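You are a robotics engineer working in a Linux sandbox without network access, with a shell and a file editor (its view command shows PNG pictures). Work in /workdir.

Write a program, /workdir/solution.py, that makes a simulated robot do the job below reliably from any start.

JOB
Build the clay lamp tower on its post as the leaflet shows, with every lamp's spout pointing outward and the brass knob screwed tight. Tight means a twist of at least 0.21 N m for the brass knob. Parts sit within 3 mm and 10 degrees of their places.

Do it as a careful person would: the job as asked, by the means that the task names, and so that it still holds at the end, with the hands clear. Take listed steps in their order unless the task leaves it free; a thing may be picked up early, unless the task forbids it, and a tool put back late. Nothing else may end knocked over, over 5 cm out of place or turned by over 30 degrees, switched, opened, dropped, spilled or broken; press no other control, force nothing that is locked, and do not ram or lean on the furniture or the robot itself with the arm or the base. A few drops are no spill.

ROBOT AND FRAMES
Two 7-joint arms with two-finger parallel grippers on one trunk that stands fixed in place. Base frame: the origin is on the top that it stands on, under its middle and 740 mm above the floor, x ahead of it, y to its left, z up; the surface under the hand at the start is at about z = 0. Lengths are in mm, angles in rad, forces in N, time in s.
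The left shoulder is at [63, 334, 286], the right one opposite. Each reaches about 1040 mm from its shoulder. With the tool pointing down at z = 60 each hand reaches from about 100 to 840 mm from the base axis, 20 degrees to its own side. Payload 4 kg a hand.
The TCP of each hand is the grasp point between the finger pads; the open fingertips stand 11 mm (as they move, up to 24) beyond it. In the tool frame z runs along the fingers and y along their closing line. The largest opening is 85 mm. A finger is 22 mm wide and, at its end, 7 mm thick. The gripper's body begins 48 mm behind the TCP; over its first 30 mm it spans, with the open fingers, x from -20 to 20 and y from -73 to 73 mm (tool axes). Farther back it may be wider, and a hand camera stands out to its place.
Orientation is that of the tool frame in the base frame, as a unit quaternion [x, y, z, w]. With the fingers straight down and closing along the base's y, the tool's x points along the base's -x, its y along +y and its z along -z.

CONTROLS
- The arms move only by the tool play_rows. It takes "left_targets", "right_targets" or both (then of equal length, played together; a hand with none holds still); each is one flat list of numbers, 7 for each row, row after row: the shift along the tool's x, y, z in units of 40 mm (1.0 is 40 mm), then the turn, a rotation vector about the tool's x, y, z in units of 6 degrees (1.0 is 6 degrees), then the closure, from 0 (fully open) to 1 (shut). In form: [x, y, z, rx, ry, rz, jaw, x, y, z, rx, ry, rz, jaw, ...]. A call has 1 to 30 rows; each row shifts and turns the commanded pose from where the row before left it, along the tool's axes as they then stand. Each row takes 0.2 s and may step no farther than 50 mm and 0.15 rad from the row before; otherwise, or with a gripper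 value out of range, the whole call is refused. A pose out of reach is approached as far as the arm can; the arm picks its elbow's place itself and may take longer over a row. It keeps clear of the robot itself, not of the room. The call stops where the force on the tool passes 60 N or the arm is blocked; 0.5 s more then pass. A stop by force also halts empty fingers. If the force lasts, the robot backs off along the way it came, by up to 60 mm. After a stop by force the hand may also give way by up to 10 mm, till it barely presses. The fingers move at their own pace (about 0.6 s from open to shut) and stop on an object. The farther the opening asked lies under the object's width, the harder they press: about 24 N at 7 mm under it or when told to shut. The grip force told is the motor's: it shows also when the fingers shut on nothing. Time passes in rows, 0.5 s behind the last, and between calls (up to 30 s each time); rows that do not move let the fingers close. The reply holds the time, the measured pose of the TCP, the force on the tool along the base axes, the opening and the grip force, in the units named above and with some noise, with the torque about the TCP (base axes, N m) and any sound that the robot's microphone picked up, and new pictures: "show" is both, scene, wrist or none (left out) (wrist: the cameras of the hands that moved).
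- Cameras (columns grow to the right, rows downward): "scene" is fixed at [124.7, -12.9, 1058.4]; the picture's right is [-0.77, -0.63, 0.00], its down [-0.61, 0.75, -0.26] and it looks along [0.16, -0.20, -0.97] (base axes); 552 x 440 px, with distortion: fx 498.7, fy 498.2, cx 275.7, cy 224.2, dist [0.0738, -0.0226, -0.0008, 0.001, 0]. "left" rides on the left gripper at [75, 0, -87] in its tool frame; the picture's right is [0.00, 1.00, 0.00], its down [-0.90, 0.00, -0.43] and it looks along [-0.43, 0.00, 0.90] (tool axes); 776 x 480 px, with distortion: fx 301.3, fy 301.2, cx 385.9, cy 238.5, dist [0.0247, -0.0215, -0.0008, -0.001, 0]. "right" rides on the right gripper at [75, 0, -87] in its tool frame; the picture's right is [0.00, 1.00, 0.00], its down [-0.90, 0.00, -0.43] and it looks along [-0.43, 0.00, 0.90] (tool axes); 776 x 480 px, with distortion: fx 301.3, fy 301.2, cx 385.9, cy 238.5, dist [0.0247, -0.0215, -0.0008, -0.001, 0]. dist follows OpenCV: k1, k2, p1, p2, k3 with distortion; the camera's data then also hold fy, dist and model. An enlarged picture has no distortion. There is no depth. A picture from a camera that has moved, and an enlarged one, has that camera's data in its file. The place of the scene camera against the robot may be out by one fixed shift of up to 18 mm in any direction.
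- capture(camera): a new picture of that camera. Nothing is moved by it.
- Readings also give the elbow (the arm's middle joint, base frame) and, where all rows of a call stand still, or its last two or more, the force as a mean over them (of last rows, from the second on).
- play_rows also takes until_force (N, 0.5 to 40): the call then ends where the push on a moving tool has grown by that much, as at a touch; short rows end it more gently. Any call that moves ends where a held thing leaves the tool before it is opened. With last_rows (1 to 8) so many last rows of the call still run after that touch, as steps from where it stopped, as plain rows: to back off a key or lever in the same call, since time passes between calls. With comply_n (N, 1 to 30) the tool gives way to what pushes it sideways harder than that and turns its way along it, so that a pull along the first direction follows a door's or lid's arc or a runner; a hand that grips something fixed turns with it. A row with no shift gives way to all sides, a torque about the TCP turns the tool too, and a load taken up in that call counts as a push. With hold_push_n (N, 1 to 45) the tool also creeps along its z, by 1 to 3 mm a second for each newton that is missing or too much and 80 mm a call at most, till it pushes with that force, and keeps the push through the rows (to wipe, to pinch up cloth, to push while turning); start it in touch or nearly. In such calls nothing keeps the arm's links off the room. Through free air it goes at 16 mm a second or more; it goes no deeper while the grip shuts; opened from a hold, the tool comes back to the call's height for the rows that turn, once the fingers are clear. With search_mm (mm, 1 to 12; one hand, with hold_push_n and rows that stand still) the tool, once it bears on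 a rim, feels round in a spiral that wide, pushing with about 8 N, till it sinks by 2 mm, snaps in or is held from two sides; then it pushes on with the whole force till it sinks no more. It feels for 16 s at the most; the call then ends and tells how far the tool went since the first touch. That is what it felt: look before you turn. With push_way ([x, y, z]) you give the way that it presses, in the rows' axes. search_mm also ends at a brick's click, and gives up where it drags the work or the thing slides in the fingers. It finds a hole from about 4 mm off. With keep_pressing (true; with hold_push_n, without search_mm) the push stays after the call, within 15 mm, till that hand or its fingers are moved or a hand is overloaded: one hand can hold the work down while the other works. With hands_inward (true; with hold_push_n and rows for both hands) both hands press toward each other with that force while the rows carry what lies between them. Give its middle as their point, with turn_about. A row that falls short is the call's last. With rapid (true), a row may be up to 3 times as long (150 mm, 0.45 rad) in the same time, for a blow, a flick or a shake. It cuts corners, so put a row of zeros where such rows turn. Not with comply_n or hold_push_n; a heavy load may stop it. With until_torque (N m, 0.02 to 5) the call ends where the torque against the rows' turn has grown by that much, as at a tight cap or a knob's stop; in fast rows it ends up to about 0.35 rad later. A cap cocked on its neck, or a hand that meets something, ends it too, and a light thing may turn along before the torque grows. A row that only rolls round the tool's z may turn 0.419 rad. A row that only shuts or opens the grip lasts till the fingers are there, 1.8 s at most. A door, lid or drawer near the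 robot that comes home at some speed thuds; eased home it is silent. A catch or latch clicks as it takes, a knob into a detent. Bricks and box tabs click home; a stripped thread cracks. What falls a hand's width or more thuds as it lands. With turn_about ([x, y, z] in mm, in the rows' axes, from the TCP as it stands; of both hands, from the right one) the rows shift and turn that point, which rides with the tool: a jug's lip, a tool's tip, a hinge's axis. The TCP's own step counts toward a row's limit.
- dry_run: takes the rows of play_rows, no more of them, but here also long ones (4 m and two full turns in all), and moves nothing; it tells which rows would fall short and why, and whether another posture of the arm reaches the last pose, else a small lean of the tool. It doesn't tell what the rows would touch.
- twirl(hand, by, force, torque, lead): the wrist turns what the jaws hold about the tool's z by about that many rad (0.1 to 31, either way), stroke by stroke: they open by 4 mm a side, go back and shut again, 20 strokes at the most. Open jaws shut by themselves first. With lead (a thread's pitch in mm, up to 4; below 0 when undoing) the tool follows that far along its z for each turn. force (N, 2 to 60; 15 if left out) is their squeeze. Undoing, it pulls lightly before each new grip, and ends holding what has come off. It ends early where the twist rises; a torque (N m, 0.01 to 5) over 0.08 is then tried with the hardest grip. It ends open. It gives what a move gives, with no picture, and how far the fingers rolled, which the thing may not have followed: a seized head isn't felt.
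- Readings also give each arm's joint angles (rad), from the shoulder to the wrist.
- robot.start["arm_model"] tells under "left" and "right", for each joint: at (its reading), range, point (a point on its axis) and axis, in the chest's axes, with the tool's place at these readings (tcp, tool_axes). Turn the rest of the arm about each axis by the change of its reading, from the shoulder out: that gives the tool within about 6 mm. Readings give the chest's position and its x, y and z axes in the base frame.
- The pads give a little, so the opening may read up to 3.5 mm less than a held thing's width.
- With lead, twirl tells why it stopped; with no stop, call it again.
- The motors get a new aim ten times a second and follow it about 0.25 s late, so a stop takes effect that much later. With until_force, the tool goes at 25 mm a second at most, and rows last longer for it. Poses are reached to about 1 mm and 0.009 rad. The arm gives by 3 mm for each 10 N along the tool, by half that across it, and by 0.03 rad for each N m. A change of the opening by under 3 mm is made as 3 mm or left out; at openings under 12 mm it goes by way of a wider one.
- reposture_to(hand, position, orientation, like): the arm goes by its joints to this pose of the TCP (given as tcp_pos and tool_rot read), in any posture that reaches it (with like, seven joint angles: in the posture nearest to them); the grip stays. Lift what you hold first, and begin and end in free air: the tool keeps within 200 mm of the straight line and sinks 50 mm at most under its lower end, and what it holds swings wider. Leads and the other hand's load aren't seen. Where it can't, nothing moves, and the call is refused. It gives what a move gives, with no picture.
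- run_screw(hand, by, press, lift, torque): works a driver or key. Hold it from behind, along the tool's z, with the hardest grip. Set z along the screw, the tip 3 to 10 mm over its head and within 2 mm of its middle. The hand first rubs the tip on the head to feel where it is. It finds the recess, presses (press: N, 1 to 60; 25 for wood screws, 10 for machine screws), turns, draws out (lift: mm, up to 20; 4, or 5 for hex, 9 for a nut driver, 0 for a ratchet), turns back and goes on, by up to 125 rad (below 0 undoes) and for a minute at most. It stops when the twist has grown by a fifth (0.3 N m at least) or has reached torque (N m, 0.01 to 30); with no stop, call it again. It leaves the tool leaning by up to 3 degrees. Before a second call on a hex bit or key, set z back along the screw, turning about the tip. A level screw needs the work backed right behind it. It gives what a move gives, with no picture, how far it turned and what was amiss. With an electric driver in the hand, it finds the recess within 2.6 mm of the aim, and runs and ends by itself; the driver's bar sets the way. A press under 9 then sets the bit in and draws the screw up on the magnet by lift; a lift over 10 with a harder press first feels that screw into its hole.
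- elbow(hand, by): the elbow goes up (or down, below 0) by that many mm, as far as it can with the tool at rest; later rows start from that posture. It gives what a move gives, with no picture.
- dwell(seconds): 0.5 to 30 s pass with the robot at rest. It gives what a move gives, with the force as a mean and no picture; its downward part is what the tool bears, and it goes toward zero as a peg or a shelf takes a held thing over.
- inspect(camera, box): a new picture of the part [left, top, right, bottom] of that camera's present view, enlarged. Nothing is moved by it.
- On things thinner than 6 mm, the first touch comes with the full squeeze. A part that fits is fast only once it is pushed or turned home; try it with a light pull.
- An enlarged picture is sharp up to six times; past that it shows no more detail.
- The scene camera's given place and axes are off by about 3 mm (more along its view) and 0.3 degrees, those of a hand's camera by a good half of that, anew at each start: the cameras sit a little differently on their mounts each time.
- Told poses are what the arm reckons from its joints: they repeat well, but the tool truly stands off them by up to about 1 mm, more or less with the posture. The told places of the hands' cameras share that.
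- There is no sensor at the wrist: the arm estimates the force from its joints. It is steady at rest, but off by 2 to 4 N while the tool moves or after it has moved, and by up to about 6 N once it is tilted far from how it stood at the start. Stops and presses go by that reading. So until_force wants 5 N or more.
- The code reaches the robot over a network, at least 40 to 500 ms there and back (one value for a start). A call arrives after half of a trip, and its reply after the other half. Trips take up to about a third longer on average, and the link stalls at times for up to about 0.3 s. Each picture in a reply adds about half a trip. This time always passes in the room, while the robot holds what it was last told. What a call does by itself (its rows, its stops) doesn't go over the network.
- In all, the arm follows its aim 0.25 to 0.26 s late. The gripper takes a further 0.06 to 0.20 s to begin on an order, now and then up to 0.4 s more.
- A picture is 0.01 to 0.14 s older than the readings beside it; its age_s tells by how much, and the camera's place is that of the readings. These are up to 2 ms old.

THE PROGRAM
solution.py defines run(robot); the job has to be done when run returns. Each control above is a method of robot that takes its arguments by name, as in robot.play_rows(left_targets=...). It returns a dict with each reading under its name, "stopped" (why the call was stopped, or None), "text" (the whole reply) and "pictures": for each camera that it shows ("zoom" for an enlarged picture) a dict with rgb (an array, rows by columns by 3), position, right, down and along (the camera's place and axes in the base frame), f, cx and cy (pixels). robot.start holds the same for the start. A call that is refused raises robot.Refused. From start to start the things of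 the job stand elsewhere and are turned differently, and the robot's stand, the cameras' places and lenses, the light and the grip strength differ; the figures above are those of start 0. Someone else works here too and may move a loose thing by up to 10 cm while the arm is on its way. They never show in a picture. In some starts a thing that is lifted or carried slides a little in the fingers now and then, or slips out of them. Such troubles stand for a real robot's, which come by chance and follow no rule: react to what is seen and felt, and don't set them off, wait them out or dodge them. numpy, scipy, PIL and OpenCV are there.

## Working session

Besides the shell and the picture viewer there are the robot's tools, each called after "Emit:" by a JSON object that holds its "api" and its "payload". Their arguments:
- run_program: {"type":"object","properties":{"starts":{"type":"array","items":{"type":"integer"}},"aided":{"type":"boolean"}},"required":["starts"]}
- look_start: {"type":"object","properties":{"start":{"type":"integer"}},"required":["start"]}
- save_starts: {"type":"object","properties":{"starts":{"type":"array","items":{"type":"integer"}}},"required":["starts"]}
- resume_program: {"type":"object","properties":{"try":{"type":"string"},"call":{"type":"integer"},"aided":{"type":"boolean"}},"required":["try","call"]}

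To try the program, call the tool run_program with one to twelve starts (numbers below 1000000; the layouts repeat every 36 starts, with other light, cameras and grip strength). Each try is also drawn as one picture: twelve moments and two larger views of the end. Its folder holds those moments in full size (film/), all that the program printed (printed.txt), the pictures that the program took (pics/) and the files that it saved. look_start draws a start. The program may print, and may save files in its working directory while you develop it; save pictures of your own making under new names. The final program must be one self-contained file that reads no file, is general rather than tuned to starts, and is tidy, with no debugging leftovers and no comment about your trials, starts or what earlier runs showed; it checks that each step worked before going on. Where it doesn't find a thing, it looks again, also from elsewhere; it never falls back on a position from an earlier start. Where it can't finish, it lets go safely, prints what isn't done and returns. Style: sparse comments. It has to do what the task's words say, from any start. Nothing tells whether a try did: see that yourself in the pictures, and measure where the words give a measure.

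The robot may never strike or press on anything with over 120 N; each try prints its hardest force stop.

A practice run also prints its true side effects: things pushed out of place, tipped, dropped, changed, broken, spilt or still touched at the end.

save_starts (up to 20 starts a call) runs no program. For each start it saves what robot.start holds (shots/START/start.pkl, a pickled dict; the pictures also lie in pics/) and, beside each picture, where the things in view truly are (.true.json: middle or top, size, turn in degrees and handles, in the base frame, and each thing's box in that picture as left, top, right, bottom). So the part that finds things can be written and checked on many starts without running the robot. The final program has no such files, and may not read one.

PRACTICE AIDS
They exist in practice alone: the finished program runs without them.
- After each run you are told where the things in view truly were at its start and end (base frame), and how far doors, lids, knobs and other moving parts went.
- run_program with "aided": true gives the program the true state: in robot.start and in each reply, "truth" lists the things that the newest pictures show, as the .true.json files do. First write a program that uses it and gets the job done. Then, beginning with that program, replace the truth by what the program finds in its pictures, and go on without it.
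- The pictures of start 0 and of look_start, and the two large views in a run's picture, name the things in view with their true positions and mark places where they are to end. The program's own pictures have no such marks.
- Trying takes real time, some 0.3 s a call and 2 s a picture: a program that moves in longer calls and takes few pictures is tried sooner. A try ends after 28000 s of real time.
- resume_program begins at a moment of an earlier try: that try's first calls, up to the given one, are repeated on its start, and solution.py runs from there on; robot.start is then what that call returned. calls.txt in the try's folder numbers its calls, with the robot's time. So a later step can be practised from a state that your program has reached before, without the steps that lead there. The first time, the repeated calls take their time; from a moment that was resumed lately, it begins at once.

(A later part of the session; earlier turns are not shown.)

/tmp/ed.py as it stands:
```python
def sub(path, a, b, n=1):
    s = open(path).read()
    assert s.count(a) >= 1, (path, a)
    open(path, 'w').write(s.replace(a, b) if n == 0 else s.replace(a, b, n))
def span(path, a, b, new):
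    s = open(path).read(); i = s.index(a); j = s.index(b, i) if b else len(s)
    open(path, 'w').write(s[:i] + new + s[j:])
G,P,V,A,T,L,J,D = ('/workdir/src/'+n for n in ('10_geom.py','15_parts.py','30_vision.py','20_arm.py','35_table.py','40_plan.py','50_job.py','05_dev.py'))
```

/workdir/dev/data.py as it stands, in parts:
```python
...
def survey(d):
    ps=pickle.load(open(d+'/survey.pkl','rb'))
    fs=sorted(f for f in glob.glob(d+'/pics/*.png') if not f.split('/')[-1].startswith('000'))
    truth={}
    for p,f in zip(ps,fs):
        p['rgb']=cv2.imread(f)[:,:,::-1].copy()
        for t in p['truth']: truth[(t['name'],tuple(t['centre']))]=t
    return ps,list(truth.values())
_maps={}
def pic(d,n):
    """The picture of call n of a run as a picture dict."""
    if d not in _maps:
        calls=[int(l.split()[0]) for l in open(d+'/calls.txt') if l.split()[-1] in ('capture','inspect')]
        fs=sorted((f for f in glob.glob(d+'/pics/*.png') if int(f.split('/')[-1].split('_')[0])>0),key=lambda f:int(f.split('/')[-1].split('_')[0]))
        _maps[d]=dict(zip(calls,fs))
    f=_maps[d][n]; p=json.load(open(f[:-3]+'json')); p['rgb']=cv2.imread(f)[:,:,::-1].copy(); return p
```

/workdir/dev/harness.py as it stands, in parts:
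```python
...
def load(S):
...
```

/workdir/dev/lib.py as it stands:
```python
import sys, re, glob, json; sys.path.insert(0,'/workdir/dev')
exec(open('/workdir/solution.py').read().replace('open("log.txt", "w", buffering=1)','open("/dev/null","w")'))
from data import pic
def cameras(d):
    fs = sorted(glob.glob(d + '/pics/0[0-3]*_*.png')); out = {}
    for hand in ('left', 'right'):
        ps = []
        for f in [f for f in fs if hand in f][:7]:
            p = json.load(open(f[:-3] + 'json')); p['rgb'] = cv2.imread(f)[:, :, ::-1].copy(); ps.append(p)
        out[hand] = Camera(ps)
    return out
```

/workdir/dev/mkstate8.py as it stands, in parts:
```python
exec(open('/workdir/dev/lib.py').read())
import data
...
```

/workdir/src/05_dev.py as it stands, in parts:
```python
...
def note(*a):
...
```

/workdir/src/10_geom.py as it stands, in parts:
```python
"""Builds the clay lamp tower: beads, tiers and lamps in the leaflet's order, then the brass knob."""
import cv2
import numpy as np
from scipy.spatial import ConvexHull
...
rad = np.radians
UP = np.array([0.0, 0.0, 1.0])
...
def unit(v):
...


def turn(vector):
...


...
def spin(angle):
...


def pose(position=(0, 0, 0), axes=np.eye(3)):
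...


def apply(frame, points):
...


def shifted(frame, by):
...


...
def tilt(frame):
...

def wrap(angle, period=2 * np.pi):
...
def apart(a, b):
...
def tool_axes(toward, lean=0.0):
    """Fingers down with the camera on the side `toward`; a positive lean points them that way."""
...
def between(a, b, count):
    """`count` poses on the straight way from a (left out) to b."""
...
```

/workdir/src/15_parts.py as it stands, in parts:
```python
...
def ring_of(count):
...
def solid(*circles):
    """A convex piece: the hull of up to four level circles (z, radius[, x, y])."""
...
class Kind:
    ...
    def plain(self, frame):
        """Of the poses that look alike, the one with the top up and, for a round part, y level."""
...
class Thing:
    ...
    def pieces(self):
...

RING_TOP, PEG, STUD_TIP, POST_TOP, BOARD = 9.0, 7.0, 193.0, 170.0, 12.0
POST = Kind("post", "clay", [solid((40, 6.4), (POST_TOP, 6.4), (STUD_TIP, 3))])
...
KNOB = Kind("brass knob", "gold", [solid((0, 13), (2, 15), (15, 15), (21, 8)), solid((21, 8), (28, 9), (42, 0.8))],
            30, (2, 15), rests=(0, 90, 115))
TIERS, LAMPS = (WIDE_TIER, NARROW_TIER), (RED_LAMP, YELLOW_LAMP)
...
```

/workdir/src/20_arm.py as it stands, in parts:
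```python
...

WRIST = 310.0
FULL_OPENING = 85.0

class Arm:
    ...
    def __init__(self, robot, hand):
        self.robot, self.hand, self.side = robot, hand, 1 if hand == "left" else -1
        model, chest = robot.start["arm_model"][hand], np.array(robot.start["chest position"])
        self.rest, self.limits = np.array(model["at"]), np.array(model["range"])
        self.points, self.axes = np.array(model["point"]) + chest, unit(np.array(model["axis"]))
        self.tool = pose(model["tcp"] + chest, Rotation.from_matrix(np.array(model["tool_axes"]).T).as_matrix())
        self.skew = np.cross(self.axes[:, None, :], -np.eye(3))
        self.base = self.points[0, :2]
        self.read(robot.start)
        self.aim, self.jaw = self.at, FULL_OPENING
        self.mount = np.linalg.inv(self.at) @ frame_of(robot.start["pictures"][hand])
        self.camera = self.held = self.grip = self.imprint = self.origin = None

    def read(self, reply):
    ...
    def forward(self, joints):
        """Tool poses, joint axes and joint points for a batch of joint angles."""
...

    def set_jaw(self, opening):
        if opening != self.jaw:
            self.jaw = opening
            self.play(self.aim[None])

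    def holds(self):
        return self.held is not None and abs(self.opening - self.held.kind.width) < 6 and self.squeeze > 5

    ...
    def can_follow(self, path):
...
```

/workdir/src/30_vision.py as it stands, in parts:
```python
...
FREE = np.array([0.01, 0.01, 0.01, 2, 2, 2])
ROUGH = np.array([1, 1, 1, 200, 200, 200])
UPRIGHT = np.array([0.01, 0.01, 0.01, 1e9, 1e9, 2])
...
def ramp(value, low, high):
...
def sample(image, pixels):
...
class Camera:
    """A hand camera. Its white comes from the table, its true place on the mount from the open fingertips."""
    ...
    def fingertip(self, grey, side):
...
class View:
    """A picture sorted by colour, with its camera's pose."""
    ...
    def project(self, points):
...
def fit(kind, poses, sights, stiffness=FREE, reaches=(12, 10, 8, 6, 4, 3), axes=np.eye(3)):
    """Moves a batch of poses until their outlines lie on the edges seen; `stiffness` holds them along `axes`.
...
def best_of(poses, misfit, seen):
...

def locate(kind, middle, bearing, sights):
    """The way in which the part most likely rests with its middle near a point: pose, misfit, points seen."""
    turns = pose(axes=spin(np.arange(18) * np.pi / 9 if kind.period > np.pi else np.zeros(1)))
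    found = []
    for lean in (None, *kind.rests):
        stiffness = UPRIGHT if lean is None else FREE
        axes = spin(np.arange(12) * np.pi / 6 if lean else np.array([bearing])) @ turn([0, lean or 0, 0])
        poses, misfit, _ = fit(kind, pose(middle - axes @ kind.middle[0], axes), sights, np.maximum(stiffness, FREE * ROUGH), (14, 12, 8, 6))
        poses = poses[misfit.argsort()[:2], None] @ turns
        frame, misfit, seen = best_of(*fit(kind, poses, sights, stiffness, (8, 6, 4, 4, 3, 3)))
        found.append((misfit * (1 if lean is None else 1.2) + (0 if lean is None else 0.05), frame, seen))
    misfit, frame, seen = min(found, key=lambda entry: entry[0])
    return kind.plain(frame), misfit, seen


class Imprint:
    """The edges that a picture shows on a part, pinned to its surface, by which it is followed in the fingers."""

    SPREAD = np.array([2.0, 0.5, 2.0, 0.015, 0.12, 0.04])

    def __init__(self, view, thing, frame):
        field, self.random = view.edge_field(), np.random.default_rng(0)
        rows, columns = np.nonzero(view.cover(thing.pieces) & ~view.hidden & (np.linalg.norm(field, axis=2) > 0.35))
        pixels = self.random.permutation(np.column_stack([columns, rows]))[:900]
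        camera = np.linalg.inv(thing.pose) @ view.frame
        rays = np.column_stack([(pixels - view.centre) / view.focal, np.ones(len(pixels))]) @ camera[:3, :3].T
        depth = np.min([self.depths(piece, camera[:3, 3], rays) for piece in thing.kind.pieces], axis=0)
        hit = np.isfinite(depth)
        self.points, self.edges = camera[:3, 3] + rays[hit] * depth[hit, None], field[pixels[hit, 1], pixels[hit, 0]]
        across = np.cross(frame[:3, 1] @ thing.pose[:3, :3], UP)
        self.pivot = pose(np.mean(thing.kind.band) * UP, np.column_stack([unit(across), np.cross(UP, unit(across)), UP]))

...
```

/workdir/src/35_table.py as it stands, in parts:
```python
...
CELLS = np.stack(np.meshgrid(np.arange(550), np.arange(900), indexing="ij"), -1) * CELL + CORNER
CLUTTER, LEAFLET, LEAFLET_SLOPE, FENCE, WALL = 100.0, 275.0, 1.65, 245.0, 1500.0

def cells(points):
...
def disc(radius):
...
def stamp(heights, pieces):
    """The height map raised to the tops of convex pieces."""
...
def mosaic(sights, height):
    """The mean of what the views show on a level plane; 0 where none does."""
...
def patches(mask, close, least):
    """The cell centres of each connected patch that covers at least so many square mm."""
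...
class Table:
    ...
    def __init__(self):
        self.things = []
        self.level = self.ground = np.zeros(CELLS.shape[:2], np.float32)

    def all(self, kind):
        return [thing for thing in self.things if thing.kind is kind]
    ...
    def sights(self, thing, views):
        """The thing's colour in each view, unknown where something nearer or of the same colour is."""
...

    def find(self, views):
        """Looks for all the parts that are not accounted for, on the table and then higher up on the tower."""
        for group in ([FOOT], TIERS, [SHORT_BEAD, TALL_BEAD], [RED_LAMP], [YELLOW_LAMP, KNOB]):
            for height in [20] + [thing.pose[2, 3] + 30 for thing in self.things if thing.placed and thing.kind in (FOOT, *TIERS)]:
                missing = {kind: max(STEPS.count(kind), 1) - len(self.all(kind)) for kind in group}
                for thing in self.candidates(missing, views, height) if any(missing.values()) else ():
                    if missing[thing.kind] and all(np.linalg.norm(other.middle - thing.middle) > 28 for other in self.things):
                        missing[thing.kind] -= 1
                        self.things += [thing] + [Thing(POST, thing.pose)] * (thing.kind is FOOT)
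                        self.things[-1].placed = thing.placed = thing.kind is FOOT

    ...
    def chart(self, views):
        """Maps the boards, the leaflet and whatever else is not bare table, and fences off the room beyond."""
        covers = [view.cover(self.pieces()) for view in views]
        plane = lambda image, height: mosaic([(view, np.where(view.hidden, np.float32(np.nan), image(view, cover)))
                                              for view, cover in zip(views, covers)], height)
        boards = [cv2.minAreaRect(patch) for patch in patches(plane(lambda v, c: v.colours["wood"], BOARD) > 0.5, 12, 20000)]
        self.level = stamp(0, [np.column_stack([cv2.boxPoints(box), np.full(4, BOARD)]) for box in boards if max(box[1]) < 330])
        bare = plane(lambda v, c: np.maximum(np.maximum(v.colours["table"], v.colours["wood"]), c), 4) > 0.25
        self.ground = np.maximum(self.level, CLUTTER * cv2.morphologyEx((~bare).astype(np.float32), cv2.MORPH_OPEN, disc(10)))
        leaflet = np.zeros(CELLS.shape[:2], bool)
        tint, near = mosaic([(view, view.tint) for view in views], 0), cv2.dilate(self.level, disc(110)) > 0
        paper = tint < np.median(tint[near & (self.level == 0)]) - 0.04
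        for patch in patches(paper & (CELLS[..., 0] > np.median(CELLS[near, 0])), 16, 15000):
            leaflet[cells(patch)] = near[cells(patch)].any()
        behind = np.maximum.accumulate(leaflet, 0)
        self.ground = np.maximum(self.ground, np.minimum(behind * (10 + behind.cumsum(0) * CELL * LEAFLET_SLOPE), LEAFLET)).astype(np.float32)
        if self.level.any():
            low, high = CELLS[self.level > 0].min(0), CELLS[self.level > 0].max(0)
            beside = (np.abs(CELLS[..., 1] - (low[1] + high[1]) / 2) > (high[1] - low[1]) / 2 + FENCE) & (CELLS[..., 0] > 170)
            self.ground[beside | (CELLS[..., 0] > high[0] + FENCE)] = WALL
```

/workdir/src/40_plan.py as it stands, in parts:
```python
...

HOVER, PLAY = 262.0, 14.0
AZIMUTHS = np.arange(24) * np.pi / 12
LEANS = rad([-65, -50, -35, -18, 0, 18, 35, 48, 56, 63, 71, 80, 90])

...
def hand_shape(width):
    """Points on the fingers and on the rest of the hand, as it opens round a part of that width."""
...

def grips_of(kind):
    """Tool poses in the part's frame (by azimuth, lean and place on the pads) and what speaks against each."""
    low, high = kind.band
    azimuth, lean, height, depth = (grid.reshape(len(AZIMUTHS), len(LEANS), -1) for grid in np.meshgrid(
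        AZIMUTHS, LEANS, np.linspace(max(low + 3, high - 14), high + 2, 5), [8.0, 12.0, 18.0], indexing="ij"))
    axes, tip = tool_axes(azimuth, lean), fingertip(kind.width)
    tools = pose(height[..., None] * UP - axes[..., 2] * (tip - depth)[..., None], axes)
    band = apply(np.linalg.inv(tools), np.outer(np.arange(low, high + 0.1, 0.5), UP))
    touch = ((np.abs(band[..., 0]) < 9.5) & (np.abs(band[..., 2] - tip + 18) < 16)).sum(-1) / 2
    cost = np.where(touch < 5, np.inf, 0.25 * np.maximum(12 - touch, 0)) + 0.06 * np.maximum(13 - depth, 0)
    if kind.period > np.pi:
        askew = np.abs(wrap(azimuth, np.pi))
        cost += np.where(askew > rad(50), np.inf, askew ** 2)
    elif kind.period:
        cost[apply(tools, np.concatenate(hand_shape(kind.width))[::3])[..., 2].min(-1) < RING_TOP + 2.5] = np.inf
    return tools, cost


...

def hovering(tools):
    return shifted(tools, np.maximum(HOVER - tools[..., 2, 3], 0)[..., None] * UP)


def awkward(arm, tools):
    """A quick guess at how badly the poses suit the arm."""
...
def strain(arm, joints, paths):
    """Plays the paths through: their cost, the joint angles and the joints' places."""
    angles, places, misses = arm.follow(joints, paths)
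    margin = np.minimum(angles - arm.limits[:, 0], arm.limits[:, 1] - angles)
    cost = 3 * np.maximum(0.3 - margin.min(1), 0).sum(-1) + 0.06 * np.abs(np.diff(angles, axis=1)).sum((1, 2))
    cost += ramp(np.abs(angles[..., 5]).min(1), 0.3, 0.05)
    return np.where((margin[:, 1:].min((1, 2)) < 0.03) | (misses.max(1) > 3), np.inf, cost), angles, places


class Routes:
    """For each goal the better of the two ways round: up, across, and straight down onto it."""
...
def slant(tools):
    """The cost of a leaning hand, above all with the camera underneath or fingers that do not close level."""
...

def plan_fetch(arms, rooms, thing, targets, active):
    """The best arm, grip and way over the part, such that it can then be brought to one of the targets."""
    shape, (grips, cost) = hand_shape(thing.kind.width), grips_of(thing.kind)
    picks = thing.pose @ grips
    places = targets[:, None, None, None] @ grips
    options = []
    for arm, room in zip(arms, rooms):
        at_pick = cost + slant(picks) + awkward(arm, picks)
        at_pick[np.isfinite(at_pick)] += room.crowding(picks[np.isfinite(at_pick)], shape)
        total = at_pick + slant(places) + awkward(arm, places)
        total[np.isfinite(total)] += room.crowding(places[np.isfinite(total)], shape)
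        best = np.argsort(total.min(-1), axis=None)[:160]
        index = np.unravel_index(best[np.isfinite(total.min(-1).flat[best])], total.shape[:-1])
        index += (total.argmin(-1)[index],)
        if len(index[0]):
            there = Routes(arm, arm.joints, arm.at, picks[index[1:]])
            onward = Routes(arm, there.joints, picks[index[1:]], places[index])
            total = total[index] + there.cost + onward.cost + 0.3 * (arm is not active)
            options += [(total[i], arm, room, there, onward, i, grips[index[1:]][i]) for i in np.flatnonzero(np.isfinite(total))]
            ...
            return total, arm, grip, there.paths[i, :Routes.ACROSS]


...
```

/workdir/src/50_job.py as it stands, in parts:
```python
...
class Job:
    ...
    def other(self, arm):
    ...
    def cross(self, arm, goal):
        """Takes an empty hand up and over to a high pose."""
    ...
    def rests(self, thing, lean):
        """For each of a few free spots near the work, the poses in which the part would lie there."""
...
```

View /workdir/my/a.png

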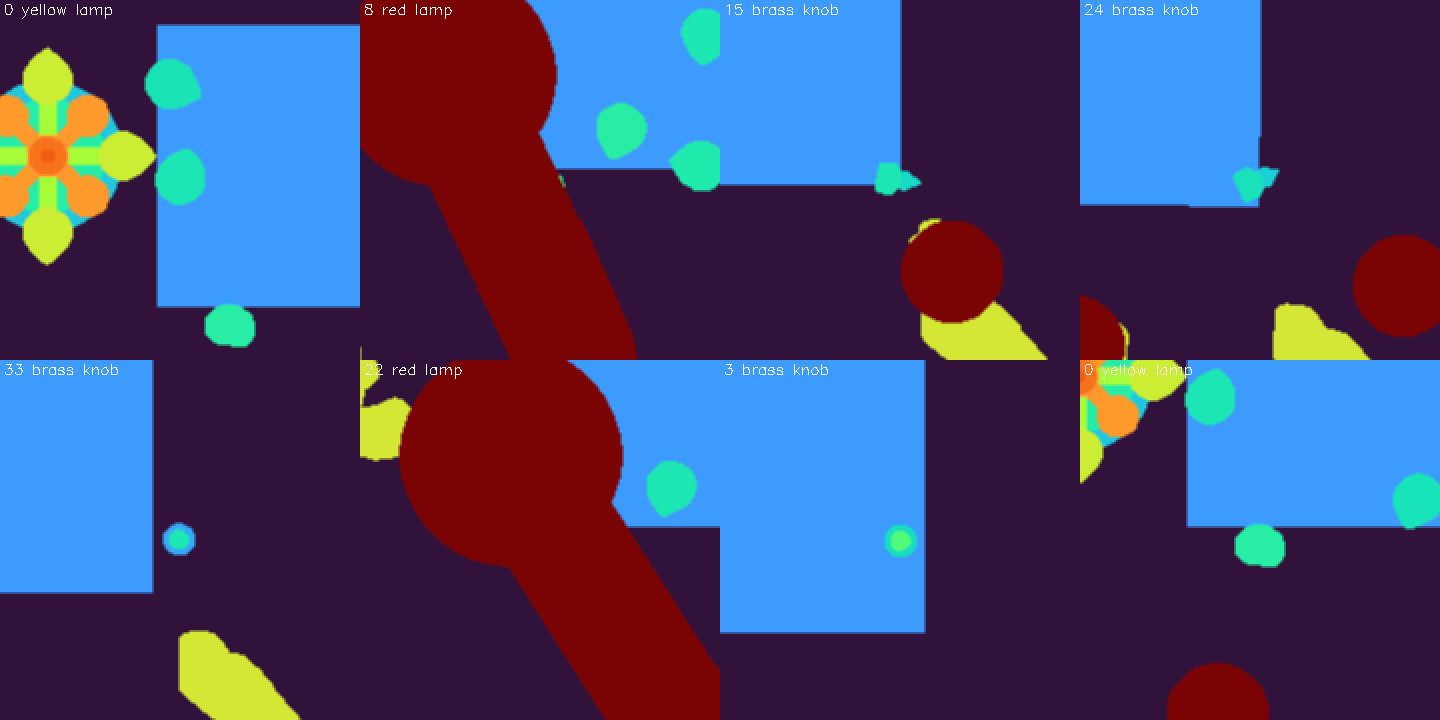

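```bash
cd /workdir && grep -n -A28 "DONE red lamp" runs/011_start35/log.txt | tail -32 | cut -c1-200; cat > /tmp/t.py <<'EOF'
exec(open('/workdir/dev/lib.py').read())
import data
def truth(S):
    T={}
    for f in glob.glob(f'/workdir/shots/{S}/**/*.true.json',recursive=True):
        d=json.load(open(f))
        for t in (d if isinstance(d,list) else d.get('things',[])):
            if 'board' in t['name']: T[t['name']]=t
    return list(T.values())
print(truth(35))
for d in ['runs/011_start%d'%s for s in (0,3,14,22,35)]+['runs/008_start%d'%s for s in (24,28,31,15,8)]:
    S=d.split('start')[-1]
    if '011' in d:
        calls=[int(l.split()[0]) for l in open(d+'/calls.txt') if l.split()[-1]=='capture']
        cams=cameras(d); views=[View(cams['left' if i<4 else 'right'],pic(d,n)) for i,n in enumerate(calls[4:12])]
    else:
        ps,_=data.survey(d); hands=[f.split('_')[-1][:-4] for f in sorted(f for f in glob.glob(d+'/pics/*.png') if not f.split('/')[-1].startswith('000'))]
        cams={h:Camera([p for p,g in zip(ps,hands) if g==h]) for h in ('left','right')}; views=[View(cams[h],p) for p,h in zip(ps,hands)]
    M=mosaic([(v,np.where(v.hidden,np.float32(np.nan),v.colours['wood'])) for v in views],BOARD)
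    for thr in (0.5,0.75):
        for b in [cv2.minAreaRect(p) for p in patches(M>thr,12,20000)]:
            q=cv2.boxPoints(b)
            for t in truth(S):
                if np.linalg.norm(q.mean(0)-t['centre'][:2])<40: print(S,thr,'lo',q.min(0)-t['centre'][:2],'hi',q.max(0)-t['centre'][:2],'ang %.1f'%wrap(b[2],90),t['yaw'],t['size'])
EOF
python3 /tmp/t.py
```

```text
94-  379    lowered [-0.1  0.   0.8] [-0.  -0.   0.2] [-0.5  2.1  0.3] 47.6
95-  386    look red lamp [0. 0. 0.]
96-  386    verify d[-0.1 -0.2 -0.5] r[ 0.1 -0.3  0.6] red lamp m0.23 n32 err [-0.4 -1.3  0. ] tilt 0/0 dyaw -0.2 #306
97:  386 DONE red lamp real 459
98-  393    look tall bead [0. 0. 0.]
99-  395    look tall bead [  0. 150.   0.]
100-  395    examine tall bead m0.20 n64 err [-0.  -0.9 -0. ] tilt 0/0 dyaw 0.0 #316
101-  395 plan tall bead left cost 2.2 tilt 0 lean 18 az -45 z 50 | world slant 18 toward -52
102-  403    confirm d[-0.2 -0.1 -0.1] r[ 0. -0. -0.] tall bead m0.34 n21 err [-0.1 -0.7 -0. ] tilt 0/0 dyaw 0.0 #321
103-  407    confirm d[-0.1 -0.  -0. ] r[ 0. -0. -0.] tall bead m0.19 n15 err [-0.1 -0.8 -0. ] tilt 0/0 dyaw 0.0 #324
104-  409    gripped 40.0 33.8 [ 0.4 -0.1 -0. ] [-1.9  0.3  0. ]
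105-  411    stopped: the held thing left the tool; the commanded pose is now the  [ 491.1 -104.    81.8] [-0.6 -0.4 -2.1] 29.2
106-  411 TROUBLE the left arm did not get where it was sent
107-  448    whole tower [ 0.   1.5 -0.2] 0.8136823655418091
108-  448 survey: 15 things; offsets [ 1.3 -1.2  4.6] [-0.4  0.4  1.9] real 529
109-  456    look tall bead [0. 0. 0.]
110-  459    look tall bead [150.  50.   0.]
111-  459    examine tall bead m0.35 n64 err [-1.5  0.3 -0. ] tilt 0/0 dyaw 0.0 #367
112-  459 plan tall bead right cost 1.9 tilt 0 lean 48 az 105 z 39 | world slant 48 toward 108
113-  467    confirm d[0.4 0.9 0.5] r[-0.  0.  0.] tall bead m0.14 n16 err [-0.9  1.2 -0. ] tilt 0/0 dyaw 0.0 #372
114-  472    confirm d[0.3 0.8 0.3] r[-0. -0.  0.] tall bead m0.17 n18 err [-0.9  1.  -0. ] tilt 0/0 dyaw 0.0 #375
115-  474    gripped 39.6 34.1 [1.2 0.5 0.4] [ 0.9 -0.1 -1.9]
116-  477    stopped: the held thing left the tool; the commanded pose is now the  [ 494.1 -111.3  167.1] [-0.3 -0.6 -2.3] 32.4
117-  477 TROUBLE the right arm did not get where it was sent
118-  519    whole tower [-0.1  0.1 -0.1] 0.8178784750550531
119-  519 survey: 15 things; offsets [ 1.3 -1.2  4.6] [-0.4  0.4  1.9] real 607
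120-  519    off: yellow lamp [ 236.4 -312.2   16.5] err [2.5 4.1 3.7] tilt 56/56 dyaw 0.0
121-  528    look tall bead [0. 0. 0.]
122-  530    look tall bead [150.  50.   0.]
123-  530    examine tall bead m0.18 n64 err [-1.  -0.2 -0.9] tilt 90/90 dyaw 0.0 #425
124-  535    via a rest 0.0 [ 400. -202.   12.]
125-  535    via a rest 0.0 [ 186. -208.    0.]
[{'name': 'narrow tier board', 'centre': [388.0, -240.0, 6.0], 'size': [280.0, 280.0, 12.0], 'yaw': -90.0, 'tilt': 0, 'foot_top_z': [0.0, 12.0], 'box': [-73, -16, 206, 227]}, {'name': 'wide tier board', 'centre': [388.0, 260.0, 6.0], 'size': [280.0, 280.0, 12.0], 'yaw': -90.0, 'tilt': 0, 'foot_top_z': [0.0, 12.0], 'box': [343, -17, 605, 227]}]
0 0.5 lo [-140. -140.] hi [140. 140.] ang 0.0 -90.0 [280.0, 280.0, 12.0]
0 0.75 lo [-138. -138.] hi [140. 138.] ang 0.0 -90.0 [280.0, 280.0, 12.0]
3 0.5 lo [-138. -138.] hi [140. 142.] ang 0.0 -90.0 [280.0, 280.0, 12.0]
3 0.75 lo [-136. -136.] hi [138. 138.] ang 0.0 -90.0 [280.0, 280.0, 12.0]
14 0.5 lo [-145.6 -146.8] hi [151.2 150.5] ang -3.4 -93.0 [280.0, 280.0, 12.0]
14 0.75 lo [-144.6 -146.1] hi [150.2 147.1] ang -3.5 -93.0 [280.0, 280.0, 12.0]
22 0.5 lo [-138. -138.] hi [140. 140.] ang 0.0 -90.0 [280.0, 280.0, 12.0]
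22 0.5 lo [-140. -140.] hi [142. 136.] ang 0.0 -90.0 [280.0, 280.0, 12.0]
22 0.75 lo [-138. -138.] hi [140. 136.] ang 0.0 -90.0 [280.0, 280.0, 12.0]
22 0.75 lo [-136. -138.] hi [140. 136.] ang 0.0 -90.0 [280.0, 280.0, 12.0]
35 0.5 lo [-140. -138.] hi [140. 142.] ang 0.0 -90.0 [280.0, 280.0, 12.0]
35 0.5 lo [-138. -140.] hi [142. 138.] ang 0.0 -90.0 [280.0, 280.0, 12.0]
35 0.75 lo [-140. -136.] hi [140. 140.] ang 0.0 -90.0 [280.0, 280.0, 12.0]
35 0.75 lo [-136. -138.] hi [140. 138.] ang 0.0 -90.0 [280.0, 280.0, 12.0]
24 0.5 lo [-143.2 -140.6] hi [138.3 142.3] ang -0.8 -91.0 [280.0, 280.0, 12.0]
24 0.5 lo [-142.  -141.4] hi [138.9 140.1] ang -0.7 -91.0 [280.0, 280.0, 12.0]
24 0.75 lo [-141.6 -138.8] hi [138.  140.9] ang -0.7 -91.0 [280.0, 280.0, 12.0]
24 0.75 lo [-140.9 -139.8] hi [138.  139.3] ang -0.6 -91.0 [280.0, 280.0, 12.0]
28 0.5 lo [-140. -140.] hi [138. 140.] ang 0.0 -90.0 [280.0, 280.0, 12.0]
28 0.5 lo [-140. -140.] hi [140. 138.] ang 0.0 -90.0 [280.0, 280.0, 12.0]
28 0.75 lo [-138. -138.] hi [138. 138.] ang 0.0 -90.0 [280.0, 280.0, 12.0]
28 0.75 lo [-138. -136.] hi [138. 138.] ang 0.0 -90.0 [280.0, 280.0, 12.0]
31 0.5 lo [-145.8 -145.4] hi [143.7 149.3] ang -2.7 -93.0 [280.0, 280.0, 12.0]
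31 0.5 lo [-140. -138.] hi [138. 138.] ang 0.0 -90.0 [280.0, 280.0, 12.0]
31 0.75 lo [-145.  -144.9] hi [143.3 145.3] ang -2.8 -93.0 [280.0, 280.0, 12.0]
31 0.75 lo [-141.1 -140.3] hi [138.5 139.9] ang -0.6 -90.0 [280.0, 280.0, 12.0]
15 0.5 lo [-138. -138.] hi [140. 138.] ang 0.0 -90.0 [280.0, 280.0, 12.0]
15 0.75 lo [-138. -138.] hi [138. 136.] ang 0.0 -90.0 [280.0, 280.0, 12.0]
8 0.5 lo [-138. -138.] hi [138. 144.] ang 0.0 -90.0 [280.0, 280.0, 12.0]
8 0.75 lo [-136. -138.] hi [136. 140.] ang 0.0 -90.0 [280.0, 280.0, 12.0]
```

```bash
cd /workdir && grep -n "brass knob" runs/011_start3/log.txt | cut -c1-190 | head -12; sed -n '/^336 /,/^345 /p' runs/011_start22/calls.txt; grep -n -B4 "no way to take" runs/011_start22/log.txt | grep -v "via a" | cut -c1-200;  grep -n "examine red\|examine yellow" runs/011_start22/log.txt runs/011_start0/log.txt | cut -c1-160
```

```text
211:  734    look brass knob [0. 0. 0.]
212:  736    look brass knob [  0. 150.   0.]
213:  736    examine brass knob m0.68 n71 err [-1.   0.1 -4.6] tilt 0/0 dyaw 0.0 #660
222:  741 TROUBLE there is no way to take the brass knob
225:  772    look brass knob [0. 0. 0.]
226:  775    look brass knob [150.   0.   0.]
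227:  775    examine brass knob m0.36 n51 err [ -1.7   0.7 -27.2] tilt 178/0 dyaw 0.0 #698
236:  779 TROUBLE there is no way to take the brass knob
239:  812    look brass knob [0. 0. 0.]
240:  814    look brass knob [150.   0.   0.]
241:  814    examine brass knob m0.37 n56 err [-1.2 -0.1 -3.3] tilt 3/0 dyaw 0.0 #742
242:  814 plan brass knob right cost 2.6 tilt 3 lean 0 az 0 z 29 | world slant 3 toward -52
336 375.6 s inspect
337 376.2 s dry_run
338 379.0 s play_rows
339 379.9 s elbow
340 382.8 s dwell
341 383.9 s dwell
342 384.1 s dry_run
343 386.1 s play_rows
344 386.2 s capture
345 386.4 s dry_run
91:  294 TROUBLE there is no way to take the red lamp
--
106:  334 TROUBLE there is no way to take the red lamp
--
121:  380 TROUBLE there is no way to take the red lamp
runs/011_start22/log.txt:82:  290    examine red lamp m0.56 n75 err [ 1.5  0.9 -0.6] tilt 51/49 dyaw 0.0 #254
runs/011_start22/log.txt:97:  330    examine red lamp m0.54 n60 err [ 1.2 -0.3 -1.1] tilt 50/49 dyaw 0.0 #292
runs/011_start22/log.txt:112:  375    examine red lamp m0.52 n68 err [1.6 0.1 0.4] tilt 51/49 dyaw 0.0 #336
runs/011_start0/log.txt:63:  318    examine red lamp m0.31 n83 err [ 1.3 -0.2 -1.3] tilt 50/49 dyaw 0.0 #227
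runs/011_start0/log.txt:75:  374    examine red lamp m0.12 n58 err [ 0.7  1.  -0.5] tilt 0/0 dyaw -0.6 #262
runs/011_start0/log.txt:90:  425    examine red lamp m0.25 n64 err [-0.   0.8 -0.5] tilt 0/0 dyaw 0.1 #304
runs/011_start0/log.txt:105:  477    examine red lamp m0.22 n57 err [ 0.8  1.  -0.5] tilt 0/0 dyaw 0.1 #346
runs/011_start0/log.txt:120:  532    examine red lamp m0.19 n56 err [ 0.5  0.1 -0.5] tilt 0/0 dyaw -0.0 #388
runs/011_start0/log.txt:170:  718    examine yellow lamp m0.40 n82 err [-0.8  0.  -0. ] tilt 52/50 dyaw 0.0 #529
runs/011_start0/log.txt:184:  775    examine yellow lamp m0.15 n64 err [ 1.  -0.1 -0.5] tilt 0/0 dyaw -0.4 #564
runs/011_start0/log.txt:199:  828    examine yellow lamp m0.24 n64 err [ 0.2 -1.1 -0.5] tilt 0/0 dyaw -0.2 #606
runs/011_start0/log.txt:214:  880    examine yellow lamp m0.24 n64 err [-0.6  0.  -0.5] tilt 0/0 dyaw -0.3 #648
runs/011_start0/log.txt:229:  930    examine yellow lamp m0.12 n52 err [-0.3 -1.6 -0.5] tilt 0/0 dyaw 0.1 #690
runs/011_start0/log.txt:244:  982    examine yellow lamp m0.21 n61 err [ 0.3 -1.7 -0.5] tilt 0/0 dyaw -0.1 #728
```

```bash
cd /workdir && cp -r src /workdir/my/src_011 && cat > /tmp/e.py <<'EOF'
import sys; sys.path.insert(0,'/tmp')
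from ed import *

# ---- parts
sub(P,'30, (2, 15), rests=(0, 90, 115))','30, (2, 15), rests=(0, 90, 115))')
sub(P,'RING_TOP, PEG, STUD_TIP, POST_TOP, BOARD = 9.0, 7.0, 193.0, 170.0, 12.0','RING_TOP, PEG, STUD_TIP, POST_TOP, BOARD, BORE = 9.0, 7.0, 193.0, 170.0, 12.0, 7.0')

# ---- vision
span(V,'def locate(','class Imprint','''def bore_axes(kind, middle, views):
    """A bead's outline hardly shows how it leans, but the dark mouth of its bore does: its axes, and how clear that is."""
    lean, bearing = (grid.ravel() for grid in np.meshgrid(rad(np.arange(0, 91, 2)), rad(np.arange(0, 360, 3))))
    axes, score = spin(bearing) @ turn(np.outer(lean, [0, 1, 0])), 0
    for view in views:
        facing = axes[:, :, 2] @ unit(view.frame[:3, 3] - middle)
        mouths = pose(middle + np.sign(facing)[:, None] * axes[:, :, 2] * kind.height / 2, axes)
        image = np.where(view.hidden, np.float32(np.nan), np.log(view.rgb[..., 0] + 20))
        ring = lambda radius: sample(image, view.project(apply(mouths, np.column_stack([radius * ring_of(24), np.zeros(24)])))[0])
        for width in (0.7, 1.8):
            step = np.nan_to_num(np.clip(ring(BORE + width) - ring(BORE - width), -0.3, 0.3))
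            score = score + step.mean(1) * (np.abs(facing) > 0.3) / 0.6
    return axes[score.argmax()], score.max()


def locate(kind, middle, bearing, sights, floats=lambda frame: 0):
    """The way in which the part most likely rests with its middle near a point: pose, misfit, points seen.

    `floats` tells how far a pose is above what it would rest on."""
    def settled(poses, stiffness):
        frame, misfit, seen = best_of(*fit(kind, poses, sights, stiffness, (8, 6, 4, 4, 3, 3)))
        for _ in range(2):
            if abs(floats(frame)) > 0.05:
                frame = shifted(frame, -UP * floats(frame))
                frame, misfit, seen = best_of(*fit(kind, frame, sights, stiffness + 1e9 * np.eye(6)[2], (10, 6, 4, 3)))
        return kind.plain(frame), misfit, seen

    turns = pose(axes=spin(np.arange(18) * np.pi / 9 if kind.period > np.pi else np.zeros(1)))
    found = []
    for lean in (None, *kind.rests):
        stiffness = UPRIGHT if lean is None else FREE
        axes = spin(np.arange(12) * np.pi / 6 if lean else np.array([bearing])) @ turn([0, lean or 0, 0])
        poses, misfit, _ = fit(kind, pose(middle - axes @ kind.middle[0], axes), sights, np.maximum(stiffness, FREE * ROUGH), (14, 12, 8, 6))
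        frame, misfit, seen = settled(poses[misfit.argsort()[:2], None] @ turns, stiffness)
        if lean is None or rad(6) < tilt(frame) < kind.rests[-1] + rad(25):
            found.append((misfit if lean is None else 1.2 * misfit + 0.05, (frame, misfit, seen)))
    best = min(found, key=lambda entry: entry[0])[1]
    for _ in range(3 * (kind.flip is not None)):
        middle = apply(best[0], kind.middle)[0]
        axes, clearness = bore_axes(kind, middle, [view for view, _ in sights])
        axes = axes if tilt(axes) > rad(9) else np.eye(3)
        note("   bore %.2f tilt %.0f" % (clearness, np.degrees(tilt(axes))), middle) if sights[0][0].focal[0] > 500 else 0  # dev
        if clearness > 0.5:
            best = settled(pose(middle - axes @ kind.middle[0], axes), np.maximum(UPRIGHT, 1e9 * np.eye(6)[5]))
    return best


''')
sub(V,'''        across = np.cross(frame[:3, 1] @ thing.pose[:3, :3], UP)
        self.pivot = pose(np.mean(thing.kind.band) * UP, np.column_stack([unit(across), np.cross(UP, unit(across)), UP]))''',
'''        closing = frame[:3, 1] @ thing.pose[:3, :3]
        self.pivot = pose(np.mean(thing.kind.band) * UP, spin(np.arctan2(-closing[0], closing[1])))''')

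# ---- arm
sub(A,'self.aim, self.jaw = self.at, FULL_OPENING','self.aim, self.jaw, self.wall = self.at, FULL_OPENING, -np.inf')
sub(A,'WRIST = 310.0\nFULL_OPENING = 85.0','WRIST, ELBOW, FULL_OPENING = 310.0, 65.0, 85.0')
sub(A,'''    def set_jaw(self''','''    def raise_elbow(self):
        """Brings the arm back into an upright plane, unless that would take the elbow to the wall."""
        shoulder, elbow, wrist = self.forward(self.joints[None])[2][0, [1, 3, 5]]
        axis = unit(wrist - shoulder)
        centre = shoulder + axis * ((elbow - shoulder) @ axis)
        top = centre + np.linalg.norm(elbow - centre) * unit(UP - axis * axis[2])
        if top[2] > elbow[2] + 3 and top[1] > min(self.wall + ELBOW + 10, elbow[1]):
            self.read(self.robot.elbow(hand=self.hand, by=200))
            self.aim = self.at

    def set_jaw(self''')
sub(A,'abs(self.opening - self.held.kind.width) < 6 and','self.opening > self.held.kind.width - 5 and')

# ---- table
sub(T,'100.0, 275.0, 1.65, 245.0, 1500.0','100.0, 275.0, 1.65, 232.0, 1500.0')
sub(T,'''        self.level = self.ground = np.zeros(CELLS.shape[:2], np.float32)
''','''        self.level = self.ground = np.zeros(CELLS.shape[:2], np.float32)
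        self.wall, self.mishaps = None, []
''')
sub(T,'''    def find(self, views):''','''    def gauge(self, thing):
        """A function that tells how far the part would float above what it can rest on, or be sunk into it."""
        lowest, highest = cv2.erode(self.level, disc(6)), cv2.dilate(stamp(self.level, self.pieces(thing)), disc(6))

        def floats(frame):
            points, height = apply(frame, thing.kind.pieces.reshape(-1, 3)), frame[2, 3] - self.level[cells(frame[:3, 3])]
            if tilt(frame) < 0.01 and abs(height) < 5:
                return height
            return min((points[:, 2] - lowest[cells(points)]).min(), 0) + max((points[:, 2] - highest[cells(points)]).min(), 0)

        return floats

    def find(self, views):''')
span(T,'''            low, high = CELLS[self.level > 0].min(0)''',None,'''            low, high = CELLS[self.level > 0].min(0), CELLS[self.level > 0].max(0)
            self.wall = low[1] - FENCE
            self.ground[(CELLS[..., 1] < self.wall) | (CELLS[..., 0] > high[0] + FENCE)] = WALL
''')
sub(T,'and fences off the room beyond.','and fences off the walls ahead and to the right.')

# ---- plan
sub(L,'LEANS = rad([-65, -50, -35, -18, 0, 18, 35, 48, 56, 63, 71, 80, 90])','LEANS = rad([-65, -50, -35, -18, 0, 18, 35, 48, 56, 63, 71, 80, 90, 105, 125, 145])')
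span(L,'def grips_of(','def hovering','''def grips_of(kind, lengthwise=False):
    """Tool poses in the part's frame (by azimuth, lean and place on the pads) and what speaks against each.

    A lamp is taken across its spout, or lengthwise where nothing else will do."""
    low, high = kind.band
    azimuth, lean, height, depth = (grid.reshape(len(AZIMUTHS), len(LEANS), -1) for grid in np.meshgrid(
        AZIMUTHS, LEANS, np.linspace(max(low, high - 14), high + 2, 6), [8.0, 12.0, 18.0], indexing="ij"))
    axes, tip = tool_axes(azimuth, lean), fingertip(kind.width + SPOUT * lengthwise)
    tools = pose(height[..., None] * UP - axes[..., 2] * (tip - depth)[..., None], axes)
    band = apply(np.linalg.inv(tools), np.outer(np.arange(low, high + 0.1, 0.5), UP))
    touch = ((np.abs(band[..., 0]) < 9.5) & (np.abs(band[..., 2] - tip + 18) < 16)).sum(-1) / 2
    cost = np.where(touch < 5, np.inf, 0.25 * np.maximum(12 - touch, 0)) + 0.06 * np.maximum(13 - depth, 0)
    if kind.period > np.pi:
        askew = np.abs(wrap(azimuth, np.pi))
        cost += np.where((askew > rad(50)) == lengthwise, askew ** 2, np.inf)
    elif kind.period:
        cost[apply(tools, np.concatenate(hand_shape(kind.width))[::3])[..., 2].min(-1) < RING_TOP + 2.5] = np.inf
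    return shifted(tools, [SPOUT / 2 * lengthwise, 0, 0]), cost


class Room:
    """The space that one arm may use: over all that stands on the table, and under the other arm. `slack` widens it."""

    def __init__(self, table, arm, other, without, slack):
        self.slack, self.mishaps = slack, table.mishaps
        columns = [solid((0, 50), (WALL, 50))] + [solid((0, 50, *a.base), (335, 50, *a.base)) for a in (arm, other)]
        chain = [*other.forward(other.joints[None])[2][0, [1, 3, 5]], other.at[:3, 3]]
        links = [solid((WALL - z + radius, radius, x, y)) for a, b, radius in zip(chain, chain[1:], (65, 60, 110))
                 for x, y, z in np.linspace(a, b, 12)]
        limits = np.dstack([stamp(table.ground, table.pieces(without) + columns), stamp(0, links)])
        self.maps = {distance: cv2.dilate(limits, disc(distance)) for distance in (0, 2, 6, 8, 16)}
        self.maps[45] = cv2.dilate(cv2.dilate(self.maps[16], disc(15)), disc(14))

    def clearance(self, points, *distances):
        index, height = cells(points), points[..., 2]
        limits = [self.maps[distance][index] for distance in distances]
        return [np.minimum(height - limit[..., 0], WALL - limit[..., 1] - height).min(-1) for limit in limits]

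    def crowding(self, tools, shape):
        """For each tool pose: 0 with room to spare, more where it is tight or went wrong before, infinite at a touch."""
        cost = np.zeros(len(tools))
        for first in range(0, len(tools), 500):
            part = tools[first:first + 500].astype(np.float32)
            fingers, wider = self.clearance(apply(part, shape[0]), 2 - self.slack, 6)
            body, widest = self.clearance(apply(part, shape[1]), 8 - self.slack, 16)
            touch = (fingers < 1.8 - self.slack) | (body < 4 - self.slack)
            cost[first:first + 500] = np.where(touch, np.inf, ramp(wider, 4.5, 1.5) + ramp(widest, 14, 2))
        for mishap in self.mishaps:
            cost += 3 * (apart(tools, mishap) < 25) * (np.abs(tools[:, :3, 1] @ mishap[:3, 1]) * (tools[:, :3, 2] @ mishap[:3, 2]) > 0.92)
        return cost

    def clear(self, path, joint_points, shape):
        forearm = joint_points[:, [3]] + np.linspace(0, 1, 8)[:, None] * (joint_points[:, [5]] - joint_points[:, [3]])
        dense = np.concatenate([between(path[:-1], path[1:], 3).reshape(-1, 4, 4), path[:1]])
        return self.clearance(forearm, 45)[0].min() > 50 and np.isfinite(self.crowding(dense, shape)).all()


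''')
sub(L,'HOVER, PLAY = 262.0, 14.0','HOVER, PLAY, SPOUT = 262.0, 14.0, 8.0')
sub(L,'''    cost += ramp(np.abs(angles[..., 5]).min(1), 0.3, 0.05)
    return np.where((margin[:, 1:].min((1, 2)) < 0.03) | (misses.max(1) > 3), np.inf, cost), angles, places''',
'''    elbow = places[:, :, 3, 1] - arm.wall - ELBOW
    cost += ramp(np.abs(angles[..., 5]).min(1), 0.3, 0.05) + 1.5 * ramp(elbow.min(1), 60, 0)
    fails = (margin[:, 1:].min((1, 2)) < 0.03) | (misses.max(1) > 3) | (elbow.min(1) < np.minimum(elbow[:, 0], 0))
    return np.where(fails, np.inf, cost), angles, places''')
span(L,'def plan_fetch(',None,'''Plan = namedtuple("Plan", "cost arm grip width path direct")


def plan_reach(arm, room, goals, width, cost=0.0):
    """The best of the tool poses: its index, the way to over it and the cost."""
    shape = hand_shape(width)
    cost = cost + slant(goals) + np.minimum(awkward(arm, goals), 5) + room.crowding(goals, shape)
    index = np.argsort(cost)[:min(120, np.isfinite(cost).sum())]
    if len(index):
        routes = Routes(arm, arm.joints, arm.at, goals[index])
        cost = cost[index] + routes.cost
        for i in np.argsort(cost)[:min(40, np.isfinite(cost).sum())]:
            if routes.clear(i, room, shape) and arm.can_follow(routes.paths[i]):
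                return index[i], routes.paths[i, :Routes.ACROSS], cost[i]
    note("   no reach", arm.hand, len(goals), len(index), np.isfinite(cost).sum(), arm.joints)  # dev


def plan_fetch(arms, rooms, thing, targets, active):
    """The best arm, grip and way over the part, such that it can then be brought to one of the targets."""
    shape, (grips, cost) = hand_shape(thing.kind.width), grips_of(thing.kind)
    picks = thing.pose @ grips
    places = targets[:, None, None, None] @ grips
    options = []
    for arm, room in zip(arms, rooms):
        at_pick = cost + slant(picks) + awkward(arm, picks)
        at_pick[np.isfinite(at_pick)] += room.crowding(picks[np.isfinite(at_pick)], shape)
        total = at_pick + slant(places) + awkward(arm, places)
        total[np.isfinite(total)] += room.crowding(places[np.isfinite(total)], shape)
        best = np.argsort(total.min(-1), axis=None)[:160]
        index = np.unravel_index(best[np.isfinite(total.min(-1).flat[best])], total.shape[:-1])
        index += (total.argmin(-1)[index],)
        if len(index[0]):
            there = Routes(arm, arm.joints, arm.at, picks[index[1:]])
            onward = Routes(arm, there.joints, picks[index[1:]], places[index])
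            total = total[index] + there.cost + onward.cost + 0.3 * (arm is not active)
            options += [(total[i], arm, room, there, onward, i, grips[index[1:]][i]) for i in np.flatnonzero(np.isfinite(total))]
    for total, arm, room, there, onward, i, grip in sorted(options, key=lambda option: option[0])[:60]:
        if there.clear(i, room, shape) and onward.clear(i, room, shape) and arm.can_follow(there.paths[i]):
            return Plan(total, arm, grip, thing.kind.width, there.paths[i, :Routes.ACROSS], True)


def ways_down(kind, grips, width):
    """For each grip the tool poses that set the part down on the origin, and their cost: upright is best."""
    upright = [grips] if kind.flip is None else [grips, kind.flip @ grips]
    leaning = [np.broadcast_to(frame, grips.shape) for frame in pose(axes=tool_axes(0.0, LEANS[LEANS < rad(85)]))]
    tools = np.stack(upright + leaning, 1)
    parts = tools @ np.linalg.inv(grips)[:, None]
    under = apply(parts, kind.middle)[..., 0, :]
    under[..., 2] = apply(parts, kind.pieces[:, ::2].reshape(-1, 3))[..., 2].min(-1)
    tools, lean = shifted(tools, -under), tilt(parts) if kind.flip is None else np.abs(wrap(tilt(parts), np.pi))
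    scrapes = apply(tools, np.concatenate(hand_shape(width))[::3])[..., 2].min(-1) < 1
    return tools, np.where(scrapes | (lean > kind.rests[-1] + 0.3), np.inf, 2 * (lean > 0.02) + 2 * lean)


def plan_shift(arms, rooms, thing, active):
    """The best arm, grip and way over the part, only to set it down again where it is easier to take."""
    kind, plans = thing.kind, []
    for lengthwise in range(1 + (kind in LAMPS)):
        for arm, room in zip(arms, rooms):
            width, (grips, cost) = kind.width + SPOUT * lengthwise - 2 * room.slack, grips_of(kind, lengthwise)
            picks = thing.pose @ grips
            usable, crowding = np.isfinite(cost + slant(picks) + awkward(arm, picks)), np.zeros(cost.shape)
            crowding[usable] = room.crowding(picks[usable], hand_shape(width))
            usable &= np.isfinite(crowding)
            if usable.any():
                tools, rest = ways_down(kind, grips[usable], width)
                cost[usable] += (rest + slant(tools)).min(1) + 0.3 * (arm is not active)
                cost[~usable] = np.inf
                index = *np.indices(cost.shape[:2]).reshape(2, -1), (cost + crowding).argmin(-1).ravel()
                found = plan_reach(arm, room, picks[index], width, cost[index])
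                plans += [Plan(found[2], arm, grips[index][found[0]], width, found[1], False)] if found else []
    return min(plans, key=lambda plan: plan.cost, default=None)
''')
sub(G,'import cv2\n','from collections import namedtuple\n\nimport cv2\n')
EOF
python3 /tmp/e.py && grep -n "twirl" runs/011_start0/log.txt runs/011_start14/log.txt | cut -c1-420
```

```text
runs/011_start0/log.txt:280: 1171    twirl None [-0.5  1.2 -2.2] 44.8 [ 0.1 -0.7 -0.8] [0.3 0.3 0.1] fingers rolled: 16.406; strokes: 6
runs/011_start0/log.txt:281: 1234    twirl None [-1.   1.3 -4. ] 44.8 [ 1.7  0.  -0.3] [0.  0.5 0.1] fingers rolled: 12.566; strokes: 5
runs/011_start0/log.txt:282: 1287    twirl the twist at the wrist rose to the torque asked for [-0.6  0.9 -4.9] 44.5 [ 0.  -0.4 -0.3] [0.2 0.1 0.1] fingers rolled: 8.744; strokes: 5; stopped: the twist at the wrist rose to the torque asked for
runs/011_start14/log.txt:267: 1044    twirl None [-1.7  0.3 -0.9] 43.9 [0.7 0.8 0.8] [-0.1  0.1  0.3] fingers rolled: 15.359; strokes: 6
runs/011_start14/log.txt:268: 1116    twirl None [-1.4 -1.1 -4.6] 43.9 [ 0.4  0.5 -0.1] [-0.1  0.   0.2] fingers rolled: 15.708; strokes: 6
runs/011_start14/log.txt:269: 1165    twirl the twist at the wrist rose to the torque asked for [-1.6 -0.4 -6.2] 43.2 [0.3 0.  1.4] [-0.2  0.1  0.3] fingers rolled: 6.946; strokes: 5; stopped: the twist at the wrist rose to the torque asked for
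```

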